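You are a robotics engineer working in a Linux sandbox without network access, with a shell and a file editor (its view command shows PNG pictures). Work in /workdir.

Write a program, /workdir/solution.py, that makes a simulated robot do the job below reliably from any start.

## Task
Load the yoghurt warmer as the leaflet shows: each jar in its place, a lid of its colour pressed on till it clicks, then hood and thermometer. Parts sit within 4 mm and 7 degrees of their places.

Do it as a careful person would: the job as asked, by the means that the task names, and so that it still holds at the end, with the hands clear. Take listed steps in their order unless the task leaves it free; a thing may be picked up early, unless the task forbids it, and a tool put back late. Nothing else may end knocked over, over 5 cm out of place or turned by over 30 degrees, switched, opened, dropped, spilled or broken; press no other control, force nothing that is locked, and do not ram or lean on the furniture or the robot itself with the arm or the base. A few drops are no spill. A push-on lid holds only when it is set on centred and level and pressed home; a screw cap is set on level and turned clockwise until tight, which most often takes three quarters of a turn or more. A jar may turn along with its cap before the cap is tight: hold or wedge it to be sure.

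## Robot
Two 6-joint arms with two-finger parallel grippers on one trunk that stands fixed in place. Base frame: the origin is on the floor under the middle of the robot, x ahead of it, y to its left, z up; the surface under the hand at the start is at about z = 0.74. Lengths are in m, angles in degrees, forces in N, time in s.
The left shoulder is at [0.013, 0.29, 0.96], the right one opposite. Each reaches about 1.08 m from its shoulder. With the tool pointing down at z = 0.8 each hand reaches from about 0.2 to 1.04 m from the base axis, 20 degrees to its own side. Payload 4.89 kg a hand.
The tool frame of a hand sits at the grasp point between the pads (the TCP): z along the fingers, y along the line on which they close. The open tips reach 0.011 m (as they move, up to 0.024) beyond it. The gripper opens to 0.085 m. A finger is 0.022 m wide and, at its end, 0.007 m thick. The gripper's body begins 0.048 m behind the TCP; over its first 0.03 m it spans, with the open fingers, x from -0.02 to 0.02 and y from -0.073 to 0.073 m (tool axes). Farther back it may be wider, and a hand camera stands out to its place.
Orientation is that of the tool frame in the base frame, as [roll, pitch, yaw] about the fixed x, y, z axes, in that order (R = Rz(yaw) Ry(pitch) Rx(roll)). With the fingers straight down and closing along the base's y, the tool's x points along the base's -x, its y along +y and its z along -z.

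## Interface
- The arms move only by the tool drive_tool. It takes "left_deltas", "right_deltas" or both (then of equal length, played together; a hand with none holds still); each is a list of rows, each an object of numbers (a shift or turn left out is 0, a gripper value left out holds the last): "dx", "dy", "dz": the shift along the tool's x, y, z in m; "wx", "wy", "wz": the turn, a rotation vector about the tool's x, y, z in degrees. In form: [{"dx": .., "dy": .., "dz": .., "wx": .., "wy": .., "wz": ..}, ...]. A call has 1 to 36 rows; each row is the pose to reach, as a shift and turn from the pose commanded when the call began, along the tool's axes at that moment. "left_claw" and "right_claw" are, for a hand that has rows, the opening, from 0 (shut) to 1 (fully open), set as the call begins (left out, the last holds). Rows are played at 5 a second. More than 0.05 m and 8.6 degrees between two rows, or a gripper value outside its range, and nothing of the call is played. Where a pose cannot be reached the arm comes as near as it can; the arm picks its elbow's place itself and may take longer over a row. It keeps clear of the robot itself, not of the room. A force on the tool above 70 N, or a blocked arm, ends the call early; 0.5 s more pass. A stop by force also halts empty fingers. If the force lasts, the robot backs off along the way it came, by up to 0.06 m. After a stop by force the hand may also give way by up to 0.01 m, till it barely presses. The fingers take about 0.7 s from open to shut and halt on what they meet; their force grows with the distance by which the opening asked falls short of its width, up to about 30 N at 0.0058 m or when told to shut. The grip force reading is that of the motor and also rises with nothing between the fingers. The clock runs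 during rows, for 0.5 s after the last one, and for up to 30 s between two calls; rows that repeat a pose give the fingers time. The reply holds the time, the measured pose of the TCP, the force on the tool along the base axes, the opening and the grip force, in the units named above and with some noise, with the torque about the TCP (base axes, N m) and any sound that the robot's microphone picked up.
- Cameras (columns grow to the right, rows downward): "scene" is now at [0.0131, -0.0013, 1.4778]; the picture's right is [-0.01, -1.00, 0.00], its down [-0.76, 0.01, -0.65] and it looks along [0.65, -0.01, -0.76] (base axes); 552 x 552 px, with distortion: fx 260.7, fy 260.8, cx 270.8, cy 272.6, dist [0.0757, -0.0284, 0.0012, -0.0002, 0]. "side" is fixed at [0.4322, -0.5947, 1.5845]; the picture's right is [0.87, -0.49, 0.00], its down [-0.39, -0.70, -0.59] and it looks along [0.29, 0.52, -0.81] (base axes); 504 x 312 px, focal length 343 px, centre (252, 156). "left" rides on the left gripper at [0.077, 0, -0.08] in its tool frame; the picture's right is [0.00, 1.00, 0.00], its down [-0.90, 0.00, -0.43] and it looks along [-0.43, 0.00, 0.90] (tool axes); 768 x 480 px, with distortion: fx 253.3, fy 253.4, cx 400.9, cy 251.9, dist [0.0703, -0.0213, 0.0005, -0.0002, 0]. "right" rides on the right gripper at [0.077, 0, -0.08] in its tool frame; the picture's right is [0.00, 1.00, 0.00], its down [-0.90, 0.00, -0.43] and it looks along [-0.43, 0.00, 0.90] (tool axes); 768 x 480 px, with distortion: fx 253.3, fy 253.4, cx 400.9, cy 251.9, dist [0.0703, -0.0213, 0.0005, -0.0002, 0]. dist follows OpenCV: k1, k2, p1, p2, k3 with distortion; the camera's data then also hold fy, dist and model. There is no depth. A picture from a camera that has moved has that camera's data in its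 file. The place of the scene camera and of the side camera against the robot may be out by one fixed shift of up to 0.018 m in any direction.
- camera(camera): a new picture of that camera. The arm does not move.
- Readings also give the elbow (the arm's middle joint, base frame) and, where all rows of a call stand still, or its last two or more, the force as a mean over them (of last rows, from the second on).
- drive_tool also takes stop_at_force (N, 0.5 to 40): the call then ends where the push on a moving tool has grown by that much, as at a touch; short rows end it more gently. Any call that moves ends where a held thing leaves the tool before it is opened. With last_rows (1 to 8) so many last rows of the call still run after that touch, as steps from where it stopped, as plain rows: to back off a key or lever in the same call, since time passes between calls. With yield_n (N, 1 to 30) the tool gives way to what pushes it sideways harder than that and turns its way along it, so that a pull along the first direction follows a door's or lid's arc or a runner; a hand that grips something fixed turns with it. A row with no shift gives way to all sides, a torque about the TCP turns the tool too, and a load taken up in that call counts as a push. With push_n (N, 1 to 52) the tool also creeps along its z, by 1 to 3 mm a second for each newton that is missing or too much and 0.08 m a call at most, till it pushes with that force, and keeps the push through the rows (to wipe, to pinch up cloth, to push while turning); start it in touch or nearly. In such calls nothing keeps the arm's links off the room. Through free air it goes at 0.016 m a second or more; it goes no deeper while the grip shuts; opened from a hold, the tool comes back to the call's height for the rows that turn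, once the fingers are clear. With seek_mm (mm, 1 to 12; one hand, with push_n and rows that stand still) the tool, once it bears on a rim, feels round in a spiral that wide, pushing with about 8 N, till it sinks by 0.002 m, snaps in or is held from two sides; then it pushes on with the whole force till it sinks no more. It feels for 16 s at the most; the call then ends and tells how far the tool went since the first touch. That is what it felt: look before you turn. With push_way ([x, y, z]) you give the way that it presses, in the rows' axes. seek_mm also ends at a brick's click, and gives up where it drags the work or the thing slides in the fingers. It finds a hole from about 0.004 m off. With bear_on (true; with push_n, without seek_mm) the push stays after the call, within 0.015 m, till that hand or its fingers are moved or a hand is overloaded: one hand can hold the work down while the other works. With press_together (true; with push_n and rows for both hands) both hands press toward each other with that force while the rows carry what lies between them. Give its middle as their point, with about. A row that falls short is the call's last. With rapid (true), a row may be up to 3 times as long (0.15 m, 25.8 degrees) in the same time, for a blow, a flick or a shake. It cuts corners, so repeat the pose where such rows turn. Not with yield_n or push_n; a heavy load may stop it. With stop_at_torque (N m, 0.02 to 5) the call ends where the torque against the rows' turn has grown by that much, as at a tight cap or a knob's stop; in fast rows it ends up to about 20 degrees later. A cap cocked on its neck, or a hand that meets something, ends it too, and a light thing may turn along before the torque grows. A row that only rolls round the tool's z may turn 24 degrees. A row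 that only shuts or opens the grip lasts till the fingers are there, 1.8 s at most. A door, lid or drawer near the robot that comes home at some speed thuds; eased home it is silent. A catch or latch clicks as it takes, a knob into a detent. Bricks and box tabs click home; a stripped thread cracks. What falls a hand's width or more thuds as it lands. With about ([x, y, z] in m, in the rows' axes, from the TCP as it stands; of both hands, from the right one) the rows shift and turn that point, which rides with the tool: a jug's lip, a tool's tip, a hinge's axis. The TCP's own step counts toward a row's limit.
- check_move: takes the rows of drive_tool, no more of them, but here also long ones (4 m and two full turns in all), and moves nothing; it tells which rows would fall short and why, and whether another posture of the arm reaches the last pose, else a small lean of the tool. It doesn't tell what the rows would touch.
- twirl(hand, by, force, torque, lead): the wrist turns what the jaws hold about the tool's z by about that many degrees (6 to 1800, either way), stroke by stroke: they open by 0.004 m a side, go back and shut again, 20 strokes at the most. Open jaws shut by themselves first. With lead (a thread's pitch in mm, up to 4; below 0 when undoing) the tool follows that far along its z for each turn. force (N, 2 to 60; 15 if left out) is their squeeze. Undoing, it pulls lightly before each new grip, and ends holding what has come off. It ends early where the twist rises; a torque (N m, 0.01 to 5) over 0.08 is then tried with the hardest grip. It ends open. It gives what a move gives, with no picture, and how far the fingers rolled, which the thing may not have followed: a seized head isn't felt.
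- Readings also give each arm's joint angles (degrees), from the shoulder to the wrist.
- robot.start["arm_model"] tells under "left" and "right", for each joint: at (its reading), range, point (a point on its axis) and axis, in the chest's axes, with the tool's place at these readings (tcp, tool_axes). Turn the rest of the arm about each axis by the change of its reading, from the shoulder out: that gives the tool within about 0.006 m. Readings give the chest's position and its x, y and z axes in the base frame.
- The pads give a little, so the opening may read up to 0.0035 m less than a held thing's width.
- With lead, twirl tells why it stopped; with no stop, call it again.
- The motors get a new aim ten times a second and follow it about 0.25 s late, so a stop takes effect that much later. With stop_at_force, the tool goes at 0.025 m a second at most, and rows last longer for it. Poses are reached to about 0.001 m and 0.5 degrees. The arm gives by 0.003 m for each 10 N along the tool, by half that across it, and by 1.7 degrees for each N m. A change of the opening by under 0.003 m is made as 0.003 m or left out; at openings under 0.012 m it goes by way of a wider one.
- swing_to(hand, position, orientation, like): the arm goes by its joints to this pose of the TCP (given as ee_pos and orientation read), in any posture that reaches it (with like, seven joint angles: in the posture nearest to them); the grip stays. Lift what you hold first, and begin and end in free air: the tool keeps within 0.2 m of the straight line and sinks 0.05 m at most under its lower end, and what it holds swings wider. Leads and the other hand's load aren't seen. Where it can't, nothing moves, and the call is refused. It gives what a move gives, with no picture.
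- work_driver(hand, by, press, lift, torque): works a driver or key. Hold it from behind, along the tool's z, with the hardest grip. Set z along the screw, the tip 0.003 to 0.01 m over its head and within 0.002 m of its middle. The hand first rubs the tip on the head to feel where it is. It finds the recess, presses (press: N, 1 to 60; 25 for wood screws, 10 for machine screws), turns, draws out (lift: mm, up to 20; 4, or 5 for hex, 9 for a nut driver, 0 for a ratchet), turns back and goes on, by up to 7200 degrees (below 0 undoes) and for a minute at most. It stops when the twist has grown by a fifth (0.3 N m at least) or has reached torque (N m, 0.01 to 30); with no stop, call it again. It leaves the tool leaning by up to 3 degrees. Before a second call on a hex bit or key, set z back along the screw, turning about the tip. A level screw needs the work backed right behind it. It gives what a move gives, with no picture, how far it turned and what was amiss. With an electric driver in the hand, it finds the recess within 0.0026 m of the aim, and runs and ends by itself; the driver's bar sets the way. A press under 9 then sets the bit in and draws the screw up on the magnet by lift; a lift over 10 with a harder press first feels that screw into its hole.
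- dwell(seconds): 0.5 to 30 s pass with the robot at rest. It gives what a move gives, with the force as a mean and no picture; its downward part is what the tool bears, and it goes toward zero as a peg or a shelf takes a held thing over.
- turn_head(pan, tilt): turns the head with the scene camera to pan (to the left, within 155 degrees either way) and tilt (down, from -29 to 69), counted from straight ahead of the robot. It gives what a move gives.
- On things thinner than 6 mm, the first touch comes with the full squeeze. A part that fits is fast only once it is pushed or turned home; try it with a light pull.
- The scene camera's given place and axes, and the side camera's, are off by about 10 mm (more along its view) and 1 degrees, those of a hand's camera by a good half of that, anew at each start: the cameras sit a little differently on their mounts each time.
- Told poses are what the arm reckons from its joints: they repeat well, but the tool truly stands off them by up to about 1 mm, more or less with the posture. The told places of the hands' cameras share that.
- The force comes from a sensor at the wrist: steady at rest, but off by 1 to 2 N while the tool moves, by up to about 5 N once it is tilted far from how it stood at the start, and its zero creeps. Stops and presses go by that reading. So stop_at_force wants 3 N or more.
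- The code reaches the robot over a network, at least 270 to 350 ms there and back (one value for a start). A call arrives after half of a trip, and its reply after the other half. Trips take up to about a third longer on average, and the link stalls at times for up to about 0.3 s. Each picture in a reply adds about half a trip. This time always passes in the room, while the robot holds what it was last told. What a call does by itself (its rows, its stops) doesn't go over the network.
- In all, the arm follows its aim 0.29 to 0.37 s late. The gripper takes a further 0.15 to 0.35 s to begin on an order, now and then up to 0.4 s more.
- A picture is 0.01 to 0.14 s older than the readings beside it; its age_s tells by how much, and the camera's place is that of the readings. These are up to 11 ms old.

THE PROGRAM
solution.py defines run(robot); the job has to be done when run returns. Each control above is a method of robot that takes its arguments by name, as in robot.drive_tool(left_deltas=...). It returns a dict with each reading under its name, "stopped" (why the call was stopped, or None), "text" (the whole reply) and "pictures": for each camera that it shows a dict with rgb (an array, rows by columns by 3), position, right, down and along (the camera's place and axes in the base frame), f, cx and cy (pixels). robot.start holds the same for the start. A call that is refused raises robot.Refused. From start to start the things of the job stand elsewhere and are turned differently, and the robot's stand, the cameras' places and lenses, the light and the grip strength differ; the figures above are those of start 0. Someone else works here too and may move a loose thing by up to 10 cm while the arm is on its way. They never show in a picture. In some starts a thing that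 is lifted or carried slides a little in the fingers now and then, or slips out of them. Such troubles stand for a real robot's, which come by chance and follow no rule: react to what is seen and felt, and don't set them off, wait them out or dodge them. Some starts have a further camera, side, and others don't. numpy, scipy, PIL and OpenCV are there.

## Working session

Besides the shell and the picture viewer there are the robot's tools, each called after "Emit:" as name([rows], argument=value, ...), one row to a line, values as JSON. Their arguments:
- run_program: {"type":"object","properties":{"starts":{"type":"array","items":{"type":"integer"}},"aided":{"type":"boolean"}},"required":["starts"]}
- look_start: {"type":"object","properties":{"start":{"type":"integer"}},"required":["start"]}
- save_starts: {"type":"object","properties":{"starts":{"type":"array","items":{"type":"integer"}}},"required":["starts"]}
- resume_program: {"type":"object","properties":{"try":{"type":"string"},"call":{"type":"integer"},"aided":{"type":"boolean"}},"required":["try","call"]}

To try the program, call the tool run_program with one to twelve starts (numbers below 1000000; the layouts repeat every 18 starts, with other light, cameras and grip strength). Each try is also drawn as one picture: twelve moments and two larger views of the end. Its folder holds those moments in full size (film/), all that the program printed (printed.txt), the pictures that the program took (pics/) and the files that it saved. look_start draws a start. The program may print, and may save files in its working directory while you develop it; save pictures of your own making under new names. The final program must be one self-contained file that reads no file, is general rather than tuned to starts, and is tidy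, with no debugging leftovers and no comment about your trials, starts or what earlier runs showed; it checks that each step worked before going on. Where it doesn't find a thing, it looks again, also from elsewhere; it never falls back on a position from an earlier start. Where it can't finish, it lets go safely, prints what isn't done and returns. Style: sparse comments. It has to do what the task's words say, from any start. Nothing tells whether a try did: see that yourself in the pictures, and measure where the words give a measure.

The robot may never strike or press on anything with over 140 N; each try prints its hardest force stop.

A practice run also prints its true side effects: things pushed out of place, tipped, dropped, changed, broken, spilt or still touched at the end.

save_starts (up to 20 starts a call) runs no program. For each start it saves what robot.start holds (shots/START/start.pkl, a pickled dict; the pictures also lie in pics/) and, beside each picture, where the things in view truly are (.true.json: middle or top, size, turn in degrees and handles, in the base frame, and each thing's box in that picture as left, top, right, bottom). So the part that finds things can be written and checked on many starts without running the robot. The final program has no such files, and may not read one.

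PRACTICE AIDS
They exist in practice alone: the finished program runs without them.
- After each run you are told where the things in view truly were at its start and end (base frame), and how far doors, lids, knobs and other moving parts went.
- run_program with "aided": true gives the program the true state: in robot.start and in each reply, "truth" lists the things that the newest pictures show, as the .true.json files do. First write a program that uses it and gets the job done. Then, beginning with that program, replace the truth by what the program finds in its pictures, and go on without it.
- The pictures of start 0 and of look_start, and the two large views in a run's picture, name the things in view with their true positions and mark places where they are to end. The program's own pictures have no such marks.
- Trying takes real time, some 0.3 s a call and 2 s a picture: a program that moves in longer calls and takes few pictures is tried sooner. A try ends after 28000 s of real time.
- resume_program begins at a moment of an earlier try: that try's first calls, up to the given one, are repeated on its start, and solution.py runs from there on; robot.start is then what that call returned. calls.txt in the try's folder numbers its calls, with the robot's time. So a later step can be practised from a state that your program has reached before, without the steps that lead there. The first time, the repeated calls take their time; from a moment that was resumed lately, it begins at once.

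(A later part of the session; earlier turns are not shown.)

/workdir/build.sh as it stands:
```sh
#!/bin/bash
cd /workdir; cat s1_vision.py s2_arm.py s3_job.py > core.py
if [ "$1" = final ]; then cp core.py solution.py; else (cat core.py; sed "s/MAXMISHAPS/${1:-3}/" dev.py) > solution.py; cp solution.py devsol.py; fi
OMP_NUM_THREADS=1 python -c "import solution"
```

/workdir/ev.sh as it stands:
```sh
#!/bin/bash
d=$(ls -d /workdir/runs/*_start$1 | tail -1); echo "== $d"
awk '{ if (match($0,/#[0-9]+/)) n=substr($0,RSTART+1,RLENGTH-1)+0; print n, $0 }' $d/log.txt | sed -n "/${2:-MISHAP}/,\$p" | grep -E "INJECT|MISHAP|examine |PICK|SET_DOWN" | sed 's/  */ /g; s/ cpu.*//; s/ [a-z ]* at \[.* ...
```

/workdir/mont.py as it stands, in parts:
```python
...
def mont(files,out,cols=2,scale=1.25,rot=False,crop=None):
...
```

Emit:
run_program(starts=[54,55,56,57,58,59])

```text
start 54: the program ran to its end; ended at 1350 s after 570 calls; force stops 0; side effects: none; picture: runs/038_start54/film.png
truly, at the start (base frame, m): yoghurt warmer middle [0.749, 0.014, 0.765], turned -3.0 degrees; jar rack middle [0.839, 0.419, 0.769], turned -179.0 degrees; plain yoghurt jar middle [0.971, -0.198, 0.769], turned 114.0 degrees; plain yoghurt jar middle [0.664, -0.272, 0.769], turned 151.0 degrees; pandan yoghurt jar middle [0.659, -0.437, 0.769], turned -24.0 degrees; pandan yoghurt jar middle [0.754, 0.169, 0.769], turned 2.0 degrees; taro yoghurt jar middle [0.887, -0.306, 0.769], turned -162.0 degrees; taro yoghurt jar middle [0.783, -0.254, 0.769], turned 163.0 degrees; warmer hood middle [0.608, 0.332, 0.771], turned -90.0 degrees; dial thermometer middle [0.641, -0.138, 0.758], turned -28.0 degrees; jar lid middle [0.55, -0.077, 0.746], turned -88.0 degrees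; jar lid middle [0.839, -0.399, 0.746], turned -132.0 degrees; jar lid middle [0.727, -0.131, 0.746], turned 29.0 degrees; jar lid middle [0.549, -0.238, 0.746], turned -95.0 degrees; jar lid middle [0.817, -0.153, 0.746], turned 36.0 degrees; jar lid middle [0.726, -0.355, 0.746], turned 166.0 degrees
truly, at the end (base frame, m): yoghurt warmer middle [0.75, 0.015, 0.765], turned -3.0 degrees; jar rack middle [0.75, 0.015, 0.779], turned 177.0 degrees; plain yoghurt jar middle [0.681, 0.055, 0.779], turned 20.0 degrees; plain yoghurt jar middle [0.677, -0.017, 0.779], turned 174.0 degrees; pandan yoghurt jar middle [0.747, -0.021, 0.779], turned 48.0 degrees; pandan yoghurt jar middle [0.752, 0.052, 0.779], turned -32.0 degrees; taro yoghurt jar middle [0.824, 0.048, 0.779], turned -136.0 degrees; taro yoghurt jar middle [0.819, -0.024, 0.779], turned -171.0 degrees; warmer hood middle [0.75, 0.014, 0.815], turned 176.0 degrees; dial thermometer middle [0.75, 0.014, 0.824], turned 56.0 degrees; jar lid middle [0.681, 0.055, 0.805], turned -93.0 degrees; jar lid middle [0.677, -0.017, 0.805], turned -121.0 degrees; jar lid middle [0.747, -0.021, 0.805], turned 10.0 degrees; jar lid middle [0.752, 0.052, 0.805], turned -83.0 degrees; jar lid middle [0.819, -0.024, 0.805], turned 32.0 degrees; jar lid middle [0.824, 0.048, 0.805], turned -92.0 degrees
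Setback: the white jar is not where it was.
Setback: the right arm has no clear way.
Setback: something is under the purple lid.
Setback: something is in the way of the purple lid.
The warmer is loaded.

start 55: the program ran to its end; ended at 1192 s after 494 calls; force stops 0; side effects: none; picture: runs/038_start55/film.png
truly, at the start (base frame, m): yoghurt warmer middle [0.662, 0.182, 0.765], turned -90.0 degrees; jar rack middle [0.71, 0.463, 0.769], turned -90.0 degrees; plain yoghurt jar middle [0.574, -0.294, 0.769], turned 135.0 degrees; plain yoghurt jar middle [0.577, -0.017, 0.769], turned -95.0 degrees; pandan yoghurt jar middle [0.662, -0.12, 0.769], turned -174.0 degrees; pandan yoghurt jar middle [0.697, -0.005, 0.769], turned 166.0 degrees; taro yoghurt jar middle [0.661, -0.274, 0.769], turned 82.0 degrees; taro yoghurt jar middle [0.907, -0.166, 0.769], turned 53.0 degrees; warmer hood middle [0.516, 0.473, 0.771], turned 101.0 degrees; dial thermometer middle [0.434, 0.185, 0.758], turned -24.0 degrees; jar lid middle [0.814, -0.099, 0.746], turned 29.0 degrees; jar lid middle [0.573, -0.142, 0.746], turned -110.0 degrees; jar lid middle [0.498, 0.051, 0.746], turned -24.0 degrees; jar lid middle [0.489, -0.29, 0.746], turned -95.0 degrees; jar lid middle [0.468, -0.07, 0.746], turned -54.0 degrees; jar lid middle [0.486, -0.179, 0.746], turned -25.0 degrees
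truly, at the end (base frame, m): yoghurt warmer middle [0.662, 0.182, 0.765], turned -90.0 degrees; jar rack middle [0.662, 0.182, 0.779], turned -90.0 degrees; plain yoghurt jar middle [0.625, 0.254, 0.779], turned 112.0 degrees; plain yoghurt jar middle [0.699, 0.253, 0.779], turned -110.0 degrees; pandan yoghurt jar middle [0.699, 0.181, 0.779], turned -159.0 degrees; pandan yoghurt jar middle [0.626, 0.182, 0.779], turned -164.0 degrees; taro yoghurt jar middle [0.699, 0.109, 0.779], turned 113.0 degrees; taro yoghurt jar middle [0.626, 0.11, 0.779], turned 78.0 degrees; warmer hood middle [0.663, 0.181, 0.815], turned 90.0 degrees; dial thermometer middle [0.663, 0.181, 0.824], turned 1.0 degrees; jar lid middle [0.625, 0.254, 0.805], turned 43.0 degrees; jar lid middle [0.699, 0.253, 0.805], turned -95.0 degrees; jar lid middle [0.699, 0.181, 0.805], turned -24.0 degrees; jar lid middle [0.626, 0.182, 0.805], turned -80.0 degrees; jar lid middle [0.699, 0.109, 0.805], turned -54.0 degrees; jar lid middle [0.626, 0.11, 0.805], turned -10.0 degrees
Setback: the purple jar slipped out of the fingers.
Setback: the white jar slipped out of the fingers.
The warmer is loaded.

start 56: the program ran to its end; ended at 1041 s after 439 calls; force stops 0; side effects: none; picture: runs/038_start56/film.png
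truly, at the start (base frame, m): yoghurt warmer middle [0.715, 0.13, 0.765], turned -79.0 degrees; jar rack middle [0.756, 0.4, 0.769], turned -89.0 degrees; plain yoghurt jar middle [0.613, -0.289, 0.769], turned -33.0 degrees; plain yoghurt jar middle [0.712, -0.076, 0.769], turned -118.0 degrees; pandan yoghurt jar middle [0.969, -0.07, 0.769], turned 2.0 degrees; pandan yoghurt jar middle [0.852, -0.076, 0.769], turned -159.0 degrees; taro yoghurt jar middle [0.956, -0.239, 0.769], turned 117.0 degrees; taro yoghurt jar middle [0.803, -0.209, 0.769], turned -1.0 degrees; warmer hood middle [0.566, 0.433, 0.771], turned -98.0 degrees; dial thermometer middle [0.537, 0.257, 0.758], turned -179.0 degrees; jar lid middle [0.524, 0.034, 0.746], turned 133.0 degrees; jar lid middle [0.769, -0.296, 0.746], turned -90.0 degrees; jar lid middle [0.513, -0.056, 0.746], turned 34.0 degrees; jar lid middle [0.585, -0.373, 0.746], turned 99.0 degrees; jar lid middle [0.514, -0.189, 0.746], turned 21.0 degrees; jar lid middle [0.656, -0.178, 0.746], turned -94.0 degrees
truly, at the end (base frame, m): yoghurt warmer middle [0.715, 0.13, 0.765], turned -79.0 degrees; jar rack middle [0.717, 0.13, 0.779], turned -79.0 degrees; plain yoghurt jar middle [0.669, 0.193, 0.779], turned -52.0 degrees; plain yoghurt jar middle [0.739, 0.207, 0.779], turned -122.0 degrees; pandan yoghurt jar middle [0.682, 0.123, 0.779], turned -32.0 degrees; pandan yoghurt jar middle [0.753, 0.137, 0.779], turned -149.0 degrees; taro yoghurt jar middle [0.695, 0.053, 0.779], turned 157.0 degrees; taro yoghurt jar middle [0.767, 0.067, 0.779], turned 23.0 degrees; warmer hood middle [0.715, 0.13, 0.815], turned -79.0 degrees; dial thermometer middle [0.715, 0.131, 0.824], turned 100.0 degrees; jar lid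 middle [0.739, 0.207, 0.805], turned 174.0 degrees; jar lid middle [0.669, 0.193, 0.805], turned -79.0 degrees; jar lid middle [0.753, 0.137, 0.805], turned 44.0 degrees; jar lid middle [0.682, 0.123, 0.805], turned 125.0 degrees; jar lid middle [0.767, 0.067, 0.805], turned 32.0 degrees; jar lid middle [0.695, 0.053, 0.805], turned -102.0 degrees
Setback: the purple jar slipped out of the fingers.
Setback: the purple jar slipped out of the fingers.
The warmer is loaded.

start 57: the program ran to its end; ended at 920 s after 380 calls; force stops 0; side effects: none; picture: runs/038_start57/film.png
truly, at the start (base frame, m): yoghurt warmer middle [0.742, 0.283, 0.765], turned 89.0 degrees; jar rack middle [0.828, 0.587, 0.769], turned -95.0 degrees; plain yoghurt jar middle [0.843, -0.078, 0.769], turned -125.0 degrees; plain yoghurt jar middle [0.716, 0.042, 0.769], turned -15.0 degrees; pandan yoghurt jar middle [0.81, -0.199, 0.769], turned -25.0 degrees; pandan yoghurt jar middle [0.631, 0.089, 0.769], turned 82.0 degrees; taro yoghurt jar middle [0.609, -0.155, 0.769], turned 118.0 degrees; taro yoghurt jar middle [0.742, -0.048, 0.769], turned -55.0 degrees; warmer hood middle [0.63, 0.542, 0.771], turned -88.0 degrees; dial thermometer middle [0.844, 0.024, 0.758], turned 8.0 degrees; jar lid middle [0.542, 0.033, 0.746], turned -102.0 degrees; jar lid middle [0.72, -0.136, 0.746], turned 56.0 degrees; jar lid middle [0.624, -0.036, 0.746], turned 82.0 degrees; jar lid middle [0.547, -0.06, 0.746], turned 88.0 degrees; jar lid middle [0.56, 0.17, 0.746], turned 19.0 degrees; jar lid middle [0.985, -0.068, 0.746], turned 129.0 degrees
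truly, at the end (base frame, m): yoghurt warmer middle [0.743, 0.283, 0.765], turned 89.0 degrees; jar rack middle [0.742, 0.282, 0.779], turned -91.0 degrees; plain yoghurt jar middle [0.704, 0.211, 0.779], turned -66.0 degrees; plain yoghurt jar middle [0.778, 0.209, 0.779], turned -31.0 degrees; pandan yoghurt jar middle [0.706, 0.282, 0.779], turned 4.0 degrees; pandan yoghurt jar middle [0.78, 0.281, 0.779], turned 96.0 degrees; taro yoghurt jar middle [0.78, 0.352, 0.779], turned 117.0 degrees; taro yoghurt jar middle [0.706, 0.354, 0.779], turned -74.0 degrees; warmer hood middle [0.743, 0.282, 0.815], turned -91.0 degrees; dial thermometer middle [0.742, 0.281, 0.824], turned 104.0 degrees; jar lid middle [0.704, 0.211, 0.805], turned -88.0 degrees; jar lid middle [0.778, 0.209, 0.805], turned 67.0 degrees; jar lid middle [0.78, 0.281, 0.805], turned 96.0 degrees; jar lid middle [0.706, 0.282, 0.805], turned 101.0 degrees; jar lid middle [0.78, 0.352, 0.805], turned 63.0 degrees; jar lid middle [0.706, 0.354, 0.805], turned 142.0 degrees
Setback: the purple jar is not where it was.
The warmer is loaded.

start 58: the program ran to its end; ended at 1026 s after 436 calls; force stops 0; side effects: none; picture: runs/038_start58/film.png
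truly, at the start (base frame, m): yoghurt warmer middle [0.798, 0.217, 0.765], turned 97.0 degrees; jar rack middle [0.812, 0.522, 0.769], turned 76.0 degrees; plain yoghurt jar middle [0.874, -0.087, 0.769], turned 111.0 degrees; plain yoghurt jar middle [0.563, 0.134, 0.769], turned 148.0 degrees; pandan yoghurt jar middle [0.95, -0.188, 0.769], turned 99.0 degrees; pandan yoghurt jar middle [0.65, 0.114, 0.769], turned -51.0 degrees; taro yoghurt jar middle [0.647, -0.142, 0.769], turned -120.0 degrees; taro yoghurt jar middle [0.765, -0.231, 0.769], turned -32.0 degrees; warmer hood middle [0.607, 0.456, 0.771], turned -90.0 degrees; dial thermometer middle [0.559, 0.257, 0.758], turned -5.0 degrees; jar lid middle [0.557, -0.08, 0.746], turned -60.0 degrees; jar lid middle [0.661, 0.025, 0.746], turned 162.0 degrees; jar lid middle [0.862, 0.036, 0.746], turned 168.0 degrees; jar lid middle [0.595, -0.275, 0.746], turned 11.0 degrees; jar lid middle [0.562, 0.02, 0.746], turned -86.0 degrees; jar lid middle [0.759, 0.005, 0.746], turned -165.0 degrees
truly, at the end (base frame, m): yoghurt warmer middle [0.798, 0.217, 0.765], turned 97.0 degrees; jar rack middle [0.799, 0.218, 0.779], turned 97.0 degrees; plain yoghurt jar middle [0.772, 0.142, 0.779], turned 131.0 degrees; plain yoghurt jar middle [0.844, 0.151, 0.779], turned 155.0 degrees; pandan yoghurt jar middle [0.763, 0.214, 0.779], turned 105.0 degrees; pandan yoghurt jar middle [0.835, 0.223, 0.779], turned -44.0 degrees; taro yoghurt jar middle [0.827, 0.294, 0.779], turned -128.0 degrees; taro yoghurt jar middle [0.754, 0.284, 0.779], turned -25.0 degrees; warmer hood middle [0.799, 0.217, 0.815], turned -83.0 degrees; dial thermometer middle [0.8, 0.217, 0.824], turned 70.0 degrees; jar lid middle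 [0.772, 0.142, 0.805], turned -53.0 degrees; jar lid middle [0.844, 0.151, 0.805], turned 168.0 degrees; jar lid middle [0.763, 0.214, 0.805], turned -171.0 degrees; jar lid middle [0.835, 0.223, 0.805], turned 17.0 degrees; jar lid middle [0.827, 0.294, 0.805], turned -79.0 degrees; jar lid middle [0.754, 0.284, 0.805], turned -145.0 degrees
Setback: the white jar is not where it was.
The warmer is loaded.

start 59: the program ran to its end; ended at 881 s after 368 calls; force stops 0; side effects: none; picture: runs/038_start59/film.png
truly, at the start (base frame, m): yoghurt warmer middle [0.761, 0.115, 0.765], turned -93.0 degrees; jar rack middle [0.807, 0.414, 0.769], turned -105.0 degrees; plain yoghurt jar middle [0.576, -0.205, 0.769], turned -1.0 degrees; plain yoghurt jar middle [0.657, -0.08, 0.769], turned -49.0 degrees; pandan yoghurt jar middle [0.971, -0.258, 0.769], turned -124.0 degrees; pandan yoghurt jar middle [0.889, -0.075, 0.769], turned 115.0 degrees; taro yoghurt jar middle [0.994, -0.103, 0.769], turned 23.0 degrees; taro yoghurt jar middle [0.776, -0.351, 0.769], turned 105.0 degrees; warmer hood middle [0.609, 0.441, 0.771], turned -92.0 degrees; dial thermometer middle [0.567, 0.065, 0.758], turned 91.0 degrees; jar lid middle [0.532, -0.004, 0.746], turned 104.0 degrees; jar lid middle [0.611, -0.331, 0.746], turned 10.0 degrees; jar lid middle [0.555, -0.099, 0.746], turned 54.0 degrees; jar lid middle [0.811, -0.164, 0.746], turned -160.0 degrees; jar lid middle [0.622, 0.001, 0.746], turned 96.0 degrees; jar lid middle [0.714, -0.202, 0.746], turned 71.0 degrees
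truly, at the end (base frame, m): yoghurt warmer middle [0.761, 0.115, 0.765], turned -93.0 degrees; jar rack middle [0.763, 0.117, 0.779], turned -93.0 degrees; plain yoghurt jar middle [0.803, 0.187, 0.779], turned -4.0 degrees; plain yoghurt jar middle [0.73, 0.19, 0.779], turned -66.0 degrees; pandan yoghurt jar middle [0.727, 0.119, 0.779], turned -127.0 degrees; pandan yoghurt jar middle [0.801, 0.114, 0.779], turned 98.0 degrees; taro yoghurt jar middle [0.723, 0.047, 0.779], turned 50.0 degrees; taro yoghurt jar middle [0.798, 0.043, 0.779], turned 102.0 degrees; warmer hood middle [0.76, 0.114, 0.815], turned -93.0 degrees; dial thermometer middle [0.76, 0.114, 0.824], turned 113.0 degrees; jar lid middle [0.803, 0.187, 0.805], turned 116.0 degrees; jar lid middle [0.73, 0.19, 0.805], turned 37.0 degrees; jar lid middle [0.801, 0.114, 0.805], turned 66.0 degrees; jar lid middle [0.727, 0.119, 0.805], turned -133.0 degrees; jar lid middle [0.723, 0.047, 0.805], turned 92.0 degrees; jar lid middle [0.798, 0.043, 0.805], turned 83.0 degrees
The warmer is loaded.
```

```bash
cd /workdir; ls runs/037_start48 runs/037_start48/film; ls runs/037_start48/pics | tail -4; cat fv.py; cat cams.py; cat mont.py
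```

```text
runs/037_start48:
calls.txt
film
film.png
pics
printed.txt
solution.py

runs/037_start48/film:
00_0s.png
01_27s.png
02_68s.png
03_120s.png
04_159s.png
05_234s.png
06_293s.png
07_418s.png
08_522s.png
09_647s.png
10_903s.png
11_997s.png
456_left.json
456_left.png
463_left.json
463_left.png
"""views from a clean run's pics/, with the mounts of a dev run on the same start"""
from pv import *
import json,glob
from PIL import Image
def fview(d,name,dev,opening):
    j=json.load(open(f'runs/{d}/pics/{name}.json'));h=name.split('_')[1]
    p={**j,'rgb':np.array(Image.open(f'runs/{d}/pics/{name}.png').convert('RGB'))}
    v0=dev.view([n for n in dev.pics if dev.R[n][1]['camera']==h][0]);rel=v0.told.inverse()@v0.tool
    T=Frame(j['position'],Rotation.from_matrix(np.c_[j['right'],j['down'],j['along']]).as_matrix())@rel
    return View({'pictures':{h:p},h+'_ee_pos':T.origin,h+'_orientation':Rotation.from_matrix(T.axes).as_euler('xyz',degrees=True),h+'_grip_width':opening},h,dev.M[h],dev.g[h])
import sys,glob,json,numpy as np
d=sys.argv[1];calls=[l.split() for l in open(d+'/calls.txt')];cam=[c for c in calls if c[-1]=='camera']
fs=[f for f in sorted(glob.glob(d+'/pics/*.json')) if 'true' not in f and not f.split('/')[-1].startswith('000')]
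out=[]
for c,f in zip(cam,fs):
    j=json.load(open(f));out.append('#%s:%s%s'%(c[0],f.split('/')[-1][:5],np.int32(np.array(j['position'])*100).tolist()))
print(len(cam),len(fs),' '.join(out).replace(', ',','))
import sys,glob
from PIL import Image
def mont(files,out,cols=2,scale=1.25,rot=False,crop=None):
    ims=[Image.open(f).convert('RGB') if isinstance(f,str) else Image.fromarray(f) for f in files]
    if crop: ims=[i.crop(crop) for i in ims]
    if rot: ims=[i.rotate(180) for i in ims]
    w,h=int(max(i.width for i in ims)*scale),int(max(i.height for i in ims)*scale)
    W=Image.new('RGB',(w*cols,h*((len(ims)+cols-1)//cols)))
    for k,i in enumerate(ims): W.paste(i.resize((int(i.width*scale),int(i.height*scale)),Image.LANCZOS),(k%cols*w,k//cols*h))
    W.save(out)
```

```bash
cd /workdir; python - <<'E'
from mont import mont
import glob
fs=[sorted(glob.glob(d+'/pics/*.png'))[-1] for d in sorted(glob.glob('runs/03[78]_*'))]
mont(fs,'v/a.png',cols=4,scale=.75,rot=True,crop=(130,20,670,480))
E
```

```text
(no output)
```

View /workdir/v/a.png

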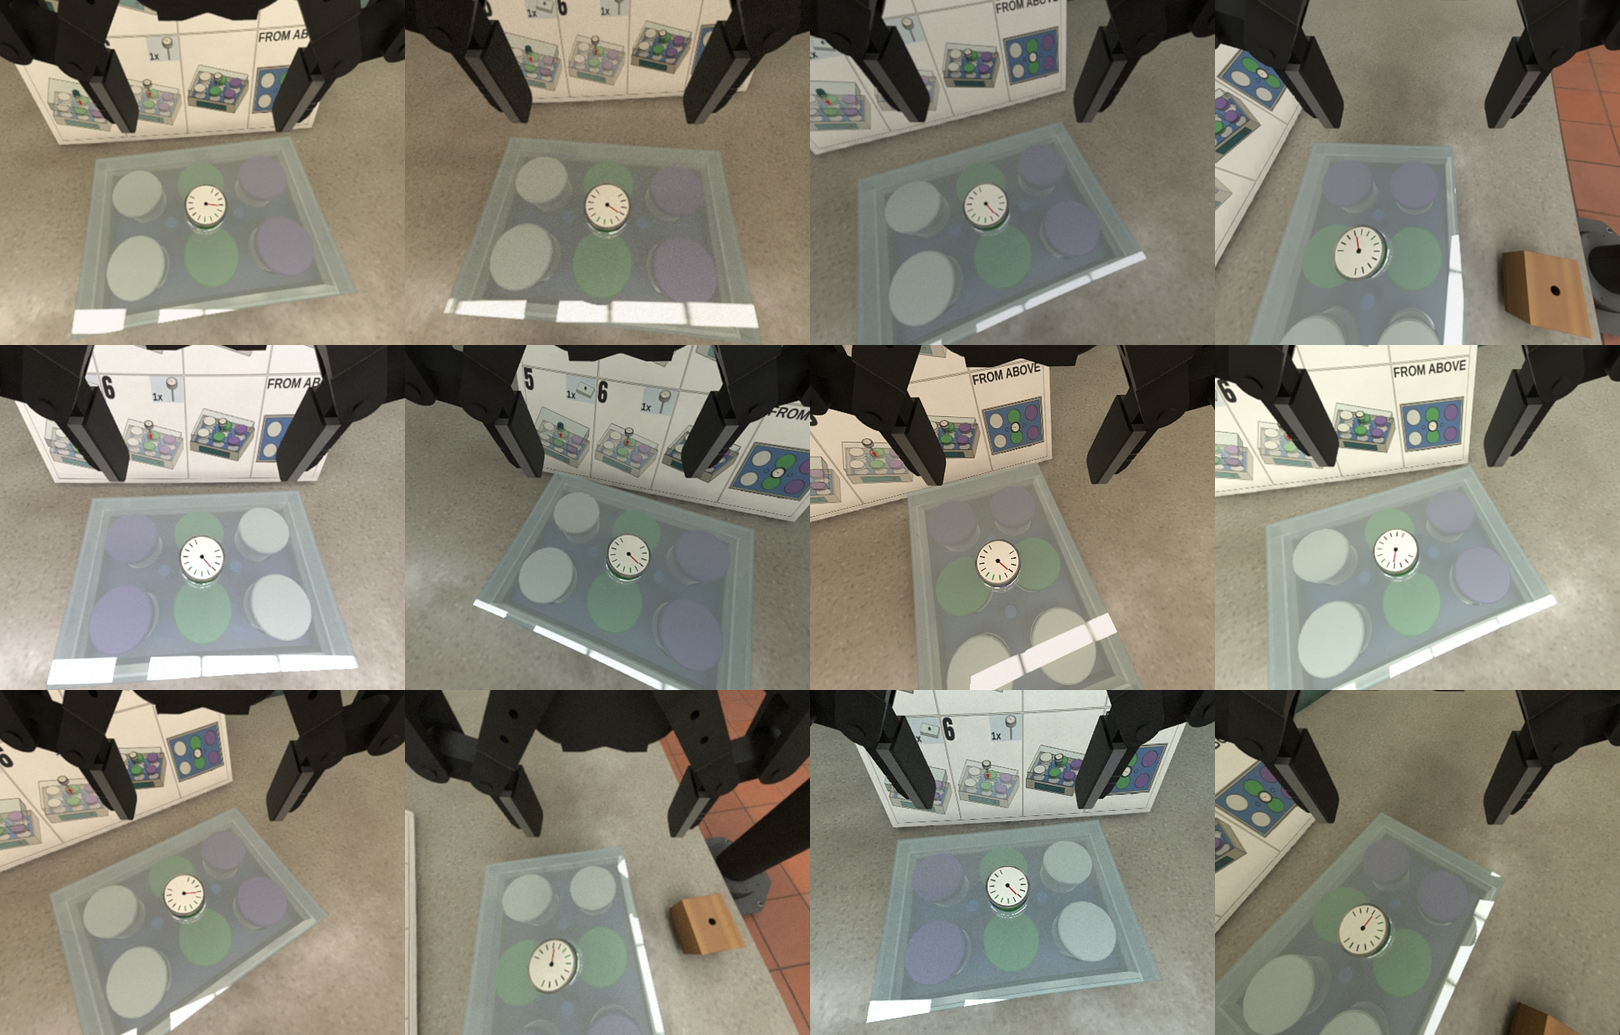

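View /workdir/runs/038_start54/film.png

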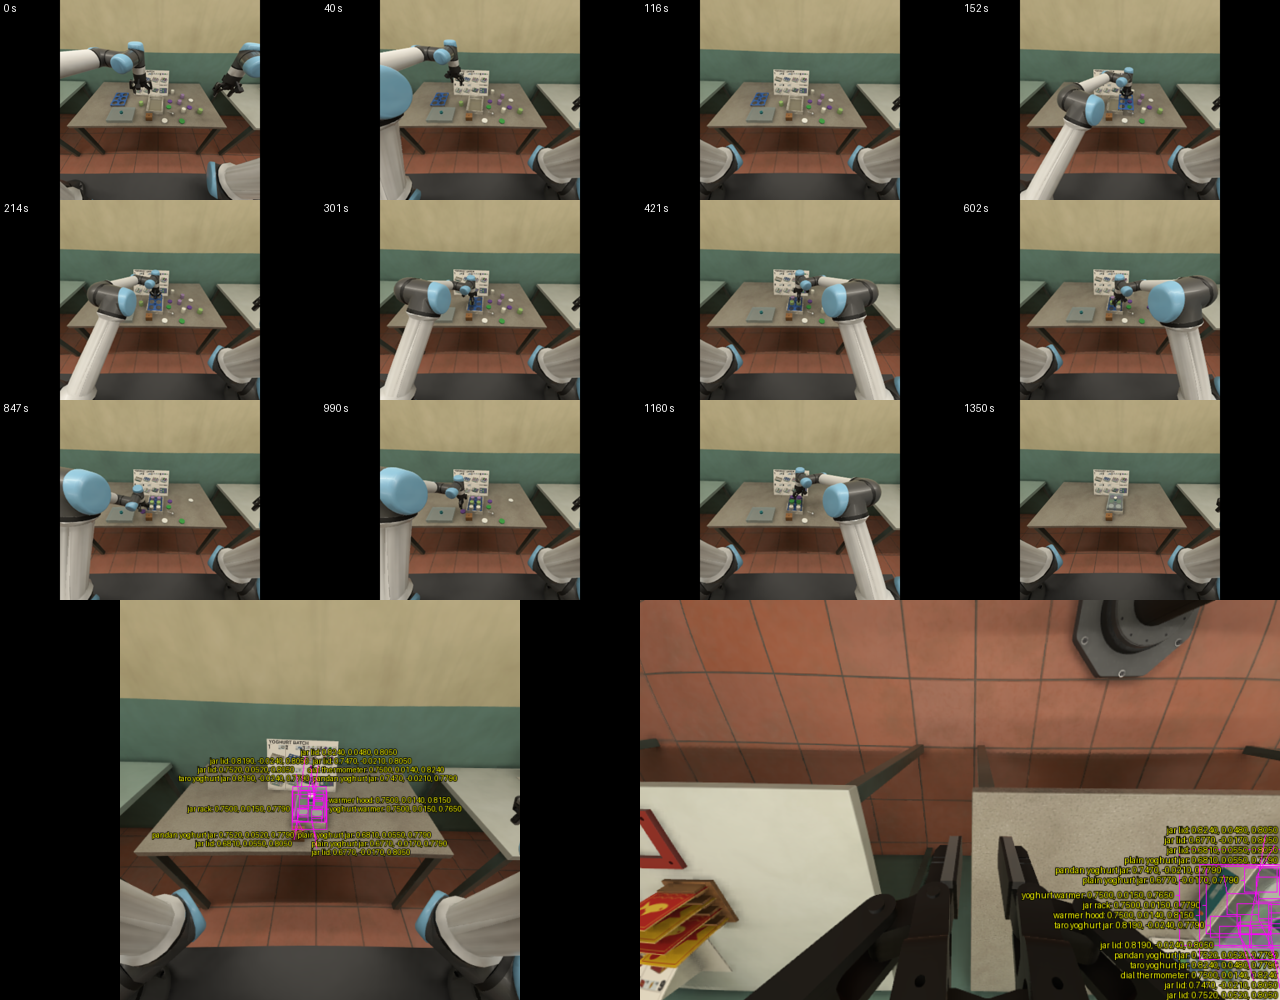

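```bash
cd /workdir && python cams.py runs/038_start54 | fold -w 220 | tail -22
```

```text
146 146 #5:006_r[42,-33,113] #7:008_r[63,-31,113] #9:011_r[79,-36,112] #11:013_r[74,-10,112] #13:016_r[61,-9,114] #15:018_r[42,-6,114] #18:022_l[42,50,113] #20:024_l[63,46,113] #22:027_l[79,48,112] #24:029_l[77,17,112] #
26:032_l[63,20,114] #28:034_l[42,17,114] #31:038_r[49,-17,94] #33:041_r[47,-27,95] #35:043_r[56,-30,94] #38:048_l[55,-14,94] #40:050_l[47,-18,96] #42:053_l[48,-27,94] #45:057_r[66,-17,92] #48:061_l[59,-13,92] #50:064_l[7
9,42,91] #57:073_l[67,-8,95] #59:075_l[68,13,95] #95:119_l[68,-9,95] #97:121_l[69,12,95] #99:123_l[68,-8,96] #101:125_l[70,12,96] #103:128_l[67,-8,96] #105:130_l[68,13,96] #111:137_l[72,1,94] #113:139_l[70,22,91] #120:14
7_l[74,8,95] #126:154_l[73,12,92] #129:157_r[70,-27,91] #136:165_r[79,-5,95] #142:172_r[76,-7,92] #144:175_r[81,-32,91] #151:182_r[76,0,95] #157:189_r[76,0,92] #159:191_r[58,-45,91] #166:199_r[74,-6,95] #172:205_r[74,-9,
92] #174:208_r[59,-29,91] #178:212_r[38,-29,114] #180:214_r[59,-27,114] #182:216_r[75,-32,112] #184:218_r[71,-6,112] #186:220_r[57,-5,114] #188:223_r[38,-2,114] #191:226_l[38,54,113] #193:228_l[59,50,114] #195:230_l[75,5
2,112] #197:232_l[73,21,112] #199:234_l[59,24,114] #201:236_l[38,21,114] #204:240_r[66,-17,92] #207:243_l[59,-13,92] #210:246_r[57,-31,96] #212:249_r[57,-42,93] #214:251_r[46,-31,93] #216:253_r[57,-20,93] #218:255_r[66,-
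31,93] #220:257_r[97,-19,96] #223:261_r[97,-30,93] #226:264_r[86,-19,93] #228:266_r[88,-29,93] #231:269_r[88,-9,93] #233:272_r[50,-33,91] #240:279_r[64,-4,95] #246:286_r[61,-7,92] #248:288_r[90,-26,90] #257:297_r[64,9,94
] #263:304_r[61,12,91] #265:306_r[64,-35,91] #272:313_r[78,-3,92] #275:317_r[66,2,92] #281:323_r[62,7,92] #289:332_r[38,-37,113] #291:334_r[59,-35,113] #293:336_r[75,-40,112] #295:338_r[70,-14,112] #297:340_r[57,-13,114]
 #299:342_r[38,-10,113] #302:345_l[38,46,114] #304:347_l[59,42,114] #306:349_l[75,44,112] #308:351_l[73,13,112] #310:353_l[59,16,114] #312:355_l[38,13,114] #315:359_r[66,-17,92] #318:362_l[59,-13,92] #321:365_r[81,-15,94
] #323:367_r[81,-26,91] #325:369_r[70,-15,91] #327:371_r[81,-4,91] #331:376_r[90,-15,91] #334:379_l[66,13,94] #336:381_l[65,3,91] #338:383_l[55,13,91] #340:385_l[66,24,91] #342:387_l[74,13,91] #344:389_l[56,14,90] #353:3
99_r[42,-33,113] #355:401_r[63,-31,113] #357:403_r[79,-36,112] #359:405_r[75,-10,112] #361:407_r[61,-9,113] #363:409_r[42,-6,113] #367:413_l[42,50,113] #369:415_l[63,46,113] #371:417_l[79,48,112] #373:419_l[77,17,112] #3
75:422_l[63,20,113] #377:424_l[42,17,113] #380:427_r[66,-17,92] #383:430_l[59,-13,92] #386:433_r[81,-15,94] #388:435_r[81,-26,91] #390:438_r[70,-15,91] #392:440_r[81,-4,91] #396:444_r[90,-15,91] #399:447_l[66,14,94] #401
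:449_l[65,3,91] #403:451_l[55,13,91] #405:453_l[66,24,91] #407:455_l[75,13,91] #409:457_l[66,21,91] #416:465_l[80,7,92] #429:478_r[76,-20,92] #436:486_r[79,-5,93] #449:499_r[47,-25,92] #456:506_r[71,3,93] #469:520_r[68,-
19,92] #476:527_r[72,-4,93] #489:541_r[48,-11,92] #496:548_r[64,3,93] #509:561_r[76,-40,92] #516:569_r[64,-2,93] #531:584_l[55,27,92] #538:591_l[59,2,97] #540:593_l[76,16,97] #546:600_l[70,7,97] #548:602_l[66,-17,92] #55
0:604_l[59,-13,92] #559:613_l[68,5,94] #566:620_l[71,1,100]
```

```bash
cd /workdir && sed -n 264,290p runs/038_start54/calls.txt | tr '\n' ';'; python - <<'E'
from mont import mont
d='runs/038_start54/pics/'
mont([d+n+'.png' for n in ('306_right','313_right','317_right','323_right','379_left','389_left')],'v/a.png',cols=2,scale=1,rot=True)
E
```

```text
264 648.6 s drive_tool;265 648.9 s camera;266 650.5 s drive_tool;267 652.0 s drive_tool;268 656.4 s drive_tool;269 658.1 s drive_tool;270 660.9 s drive_tool;271 665.1 s drive_tool;272 665.4 s camera;273 667.4 s drive_tool;274 674.1 s drive_tool;275 674.4 s camera;276 675.9 s drive_tool;277 680.3 s drive_tool;278 682.2 s drive_tool;279 689.6 s drive_tool;280 691.6 s drive_tool;281 691.9 s camera;282 693.5 s drive_tool;283 701.6 s drive_tool;284 703.4 s drive_tool;285 706.1 s drive_tool;286 707.5 s drive_tool;287 711.5 s drive_tool;288 713.3 s drive_tool;289 713.6 s camera;290 716.0 s drive_tool;
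```

View /workdir/v/a.png

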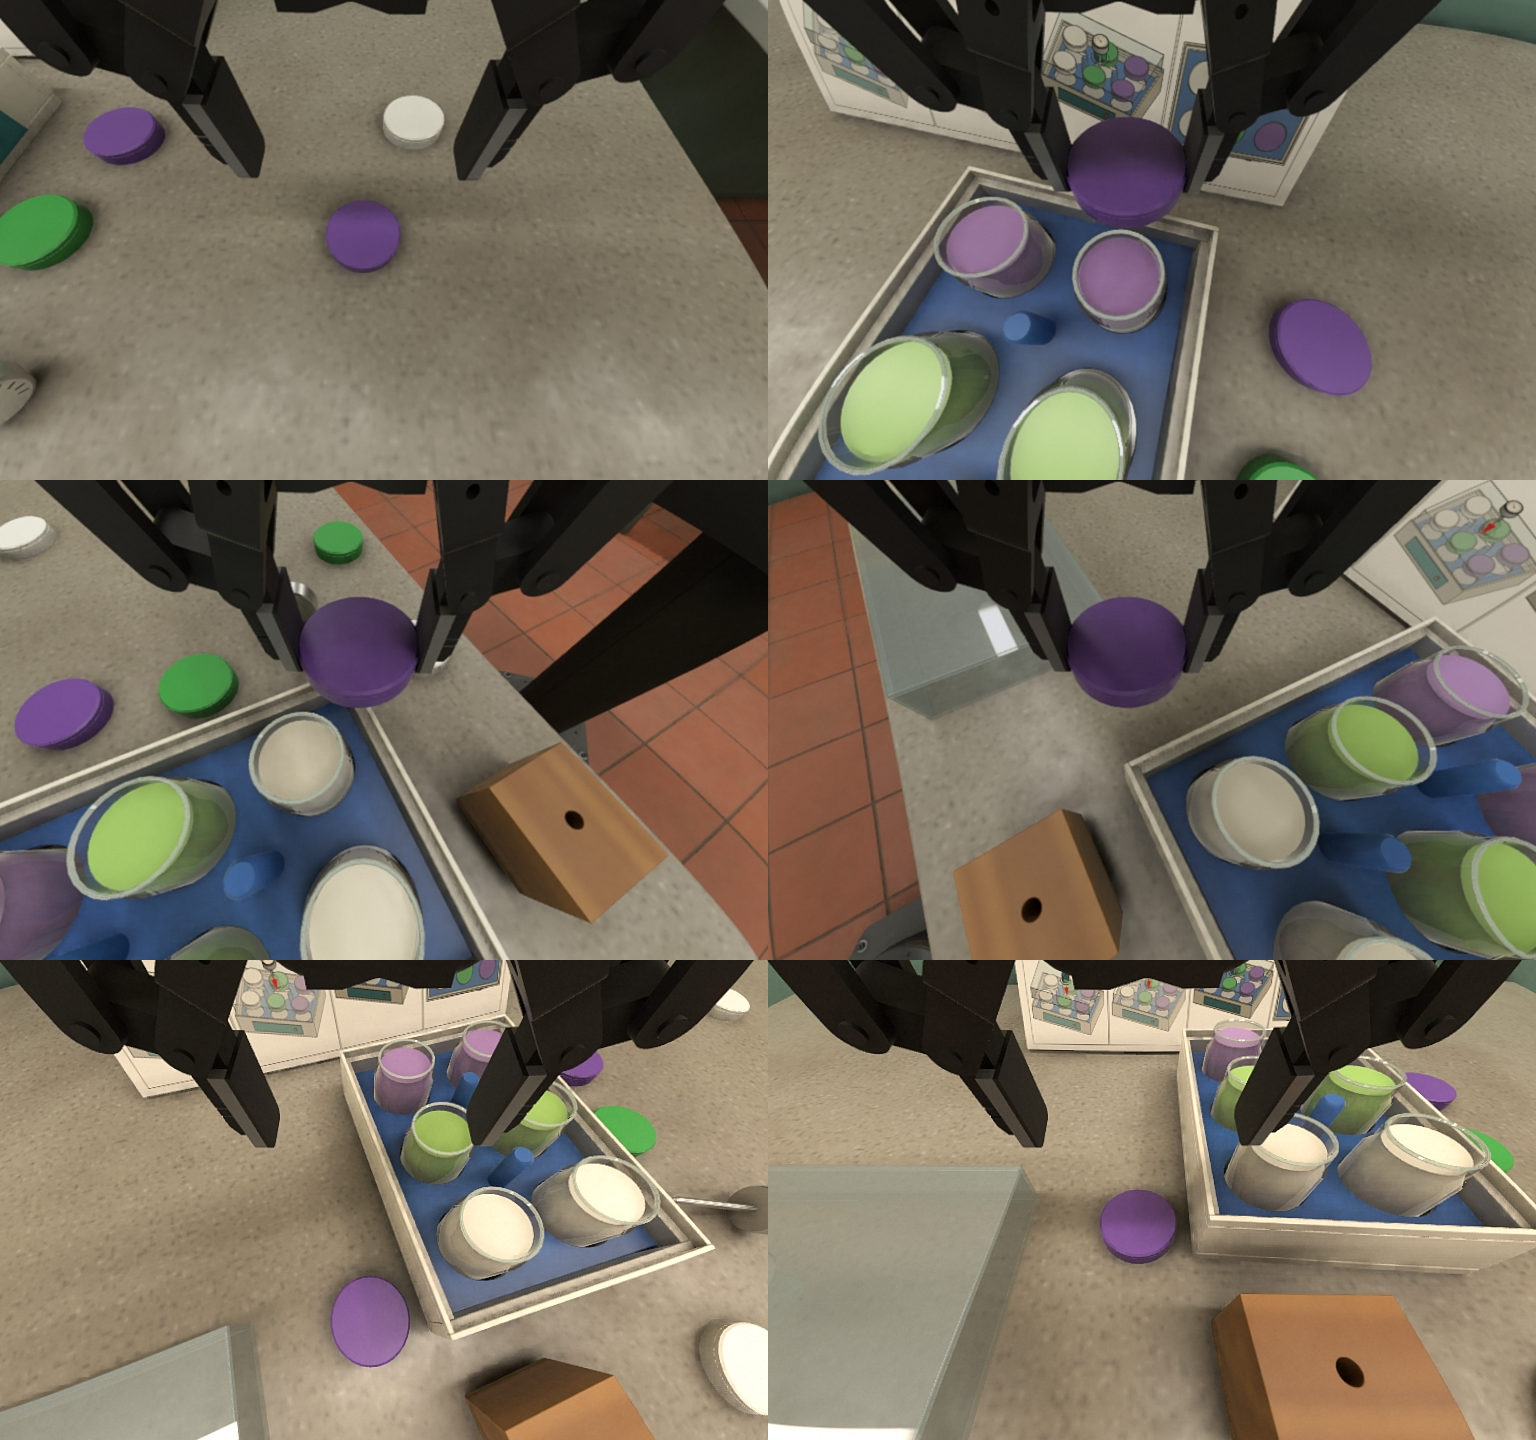

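```bash
cd /workdir && ./build.sh 6
```

```text
(no output)
```

Emit:
run_program(starts=[54], aided=true)

```text
start 54: the program ran to its end; ended at 1192 s after 504 calls; force stops 0; side effects: none; picture: runs/039_start54/film.png
truly, at the start (base frame, m): yoghurt warmer middle [0.749, 0.014, 0.765], turned -3.0 degrees; jar rack middle [0.839, 0.419, 0.769], turned -179.0 degrees; plain yoghurt jar middle [0.971, -0.198, 0.769], turned 114.0 degrees; plain yoghurt jar middle [0.664, -0.272, 0.769], turned 151.0 degrees; pandan yoghurt jar middle [0.659, -0.437, 0.769], turned -24.0 degrees; pandan yoghurt jar middle [0.754, 0.169, 0.769], turned 2.0 degrees; taro yoghurt jar middle [0.887, -0.306, 0.769], turned -162.0 degrees; taro yoghurt jar middle [0.783, -0.254, 0.769], turned 163.0 degrees; warmer hood middle [0.608, 0.332, 0.771], turned -90.0 degrees; dial thermometer middle [0.641, -0.138, 0.758], turned -28.0 degrees; jar lid middle [0.55, -0.077, 0.746], turned -88.0 degrees; jar lid middle [0.839, -0.399, 0.746], turned -132.0 degrees; jar lid middle [0.727, -0.131, 0.746], turned 29.0 degrees; jar lid middle [0.549, -0.238, 0.746], turned -95.0 degrees; jar lid middle [0.817, -0.153, 0.746], turned 36.0 degrees; jar lid middle [0.726, -0.355, 0.746], turned 166.0 degrees
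truly, at the end (base frame, m): yoghurt warmer middle [0.749, 0.014, 0.765], turned -3.0 degrees; jar rack middle [0.749, 0.014, 0.779], turned 177.0 degrees; plain yoghurt jar middle [0.681, 0.054, 0.779], turned 20.0 degrees; plain yoghurt jar middle [0.676, -0.018, 0.779], turned 177.0 degrees; pandan yoghurt jar middle [0.748, -0.022, 0.779], turned 33.0 degrees; pandan yoghurt jar middle [0.751, 0.051, 0.779], turned -47.0 degrees; taro yoghurt jar middle [0.824, 0.046, 0.779], turned -136.0 degrees; taro yoghurt jar middle [0.82, -0.028, 0.779], turned -172.0 degrees; warmer hood middle [0.75, 0.014, 0.815], turned 177.0 degrees; dial thermometer middle [0.75, 0.013, 0.824], turned 57.0 degrees; jar lid middle [0.681, 0.054, 0.805], turned -91.0 degrees; jar lid middle [0.676, -0.018, 0.805], turned -121.0 degrees; jar lid middle [0.748, -0.022, 0.805], turned 10.0 degrees; jar lid middle [0.751, 0.051, 0.805], turned -98.0 degrees; jar lid middle [0.824, 0.046, 0.805], turned 17.0 degrees; jar lid middle [0.82, -0.028, 0.805], turned 178.0 degrees
Setback: the rack does not go into its place.
The warmer is loaded.
```

```bash
cd /workdir && ./ev.sh 54 | cut -c1-120 | head -40; grep -n "find_warmer" runs/039_start54/log.txt | cut -c1-100 | head -50
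```

```text
== /workdir/runs/039_start54
169 MISHAP the rack does not go into its place
171 SET_DOWN left [780. 320. 740.] y90.0
220 examine 0.84 [780.9 320. 740.3] y90.2
220 PICK left rack grip(w15 lean0)
237 PICK right purple jar grip(w50 lean0)
253 PICK right purple jar grip(w50 lean0)
268 PICK right green jar grip(w50 lean0)
283 PICK left green jar grip(w50 lean0)
299 PICK right white jar grip(w50 lean0)
315 PICK right white jar grip(w50 lean22)
332 PICK right purple lid grip(w54 lean0)
351 PICK right purple lid grip(w54 lean0)
373 PICK right green lid grip(w54 lean0)
393 PICK right green lid grip(w54 lean0)
413 PICK right white lid grip(w54 lean0)
433 PICK right white lid grip(w54 lean0)
453 PICK left hood grip(w28 lean0)
480 PICK left thermometer grip(w36 lean45)
102:  find_warmer True err [6.6 0.  0.4] yaw -0.3 tilt 0
145:  find_warmer True err [ 5.7 -0.2  0.4] yaw -0.3 tilt 0
188:  find_warmer True err [ 7.1 -0.1  0.4] yaw -0.3 tilt 0
265:  find_warmer True err [-0.5 -0.1  0.4] yaw -0.2 tilt 0
325:  find_warmer True err [0.2 0.2 0.4] yaw -0.5 tilt 0
336:  find_warmer True err [-0.1  0.1  0.4] yaw -0.4 tilt 0
359:  find_warmer True err [-0.8  0.2  0.4] yaw -0.1 tilt 0
371:  find_warmer True err [-0.5 -0.2  0.4] yaw -0.3 tilt 0
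393:  find_warmer True err [-0.2 -0.1  0.4] yaw -0.3 tilt 0
405:  find_warmer True err [0.  0.  0.4] yaw -0.3 tilt 0
427:  find_warmer True err [0.7 0.5 0.4] yaw -0.5 tilt 0
439:  find_warmer True err [0.6 0.2 0.4] yaw -0.5 tilt 0
462:  find_warmer True err [-0.   0.   0.4] yaw -0.4 tilt 0
474:  find_warmer True err [0.1 0.1 0.4] yaw -0.3 tilt 0
497:  find_warmer True err [0.6 0.4 0.4] yaw -0.5 tilt 0
509:  find_warmer True err [0.3 0.4 0.4] yaw -0.4 tilt 0
533:  find_warmer True err [ 0.2 -0.3  0.4] yaw -0.5 tilt 0
545:  find_warmer True err [ 0.3 -0.1  0.4] yaw -0.5 tilt 0
567:  find_warmer True err [-0.1 -0.1  0.4] yaw -0.4 tilt 0
601:  find_warmer True err [0.1 0.  0.4] yaw -0.4 tilt 0
611:  find_warmer True err [ 0.1 -0.2  0.4] yaw -0.4 tilt 0
645:  find_warmer True err [0.1 0.1 0.4] yaw -0.4 tilt 0
679:  find_warmer True err [0.9 0.4 0.4] yaw -0.5 tilt 0
713:  find_warmer True err [0.5 0.  0.4] yaw -0.5 tilt 0
747:  find_warmer True err [0.4 0.3 0.4] yaw -0.4 tilt 0
784:  find_warmer True err [0.6 0.4 0.4] yaw -0.4 tilt 0
804:  find_warmer True err [ 1.3 -0.6  0.4] yaw -0.4 tilt 0
829:  find_warmer True err [ 1.4 -1.2  0.4] yaw -0.4 tilt 0
```

```bash
cd /workdir && sed -n 88,104p runs/039_start54/log.txt | cut -c1-150; grep -n "spot" runs/039_start54/log.txt | sed -n 2p | cut -c1-200; OMP_NUM_THREADS=1 python rp.py 54 59 2>&1 | tail -3
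```

```text
  #51~ t137 l [875.1 419.2  97.8] F [ 0.1 -0.4 -0.6] w85.1   
  #52 t139 l [875.1 419.3  97.7] F [ 0.  -0.6 -0.7] w38.9 {'_claw': 0.46}  
  #53 t142 l [875.2 419.4  49. ] F [ 0.  -0.2  0.2] w38.9 {'force': 5}  
  #54 t144 l [875.3 419.5  49.1] F [0.6 0.  0.6] w13.9 {'_claw': 0.04}  
  #55~ t147 l [874.9 419.4 130.8] F [ 0.6  0.3 -0.9] w13.9   
INSERT left rack on warmer [ 0.  0. 10.] y0.0 cpu38
  #56~ t152 l [749.6 -94.7 130.9] F [ 0.4  0.2 -0.4] w13.9   
  #57 pic left
  load s1.00/1.00 [0.1 0.  0.2] [ 0.   0.  -0.1]  err [ 0.2 -0.2 -0.1] yaw 0.2 tilt 0
  #58~ t156 l [764.3 124.1 131. ] F [ 0.5 -0.7 -0.9] w13.9   
  #59 pic left
  load s1.00/1.00 [ 0.  -0.1 -0. ] [ 0.  0. -0.]  err [-0.2 -0.4  0.3] yaw 0.2 tilt 0
    ~peaks [0.4, 0.35, 0.31, 0.29, 0.29, 0.29]
    fit s0.92 v0.37 [-0.5  0.8  0. ] [0.  0.  0.7]
  find_warmer True err [6.6 0.  0.4] yaw -0.3 tilt 0
  #60~ t159 l [792.4  12.  131. ] F [ 0.7  0.5 -0.6] w13.9   
  #61 t164 l [791.   11.4  82.2] F [-2.4  0.   0.2] w13.9 {'force': 5}  touch
68:  spot None leaflet [922  75  -2]; warmer [750  15 176]; block [574  70   0]; rack [836 420   0]; hood [608 332  89]; white lid [ 838 -399    0]; green lid [ 726 -131    0]; purple lid [ 814 -152  
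```

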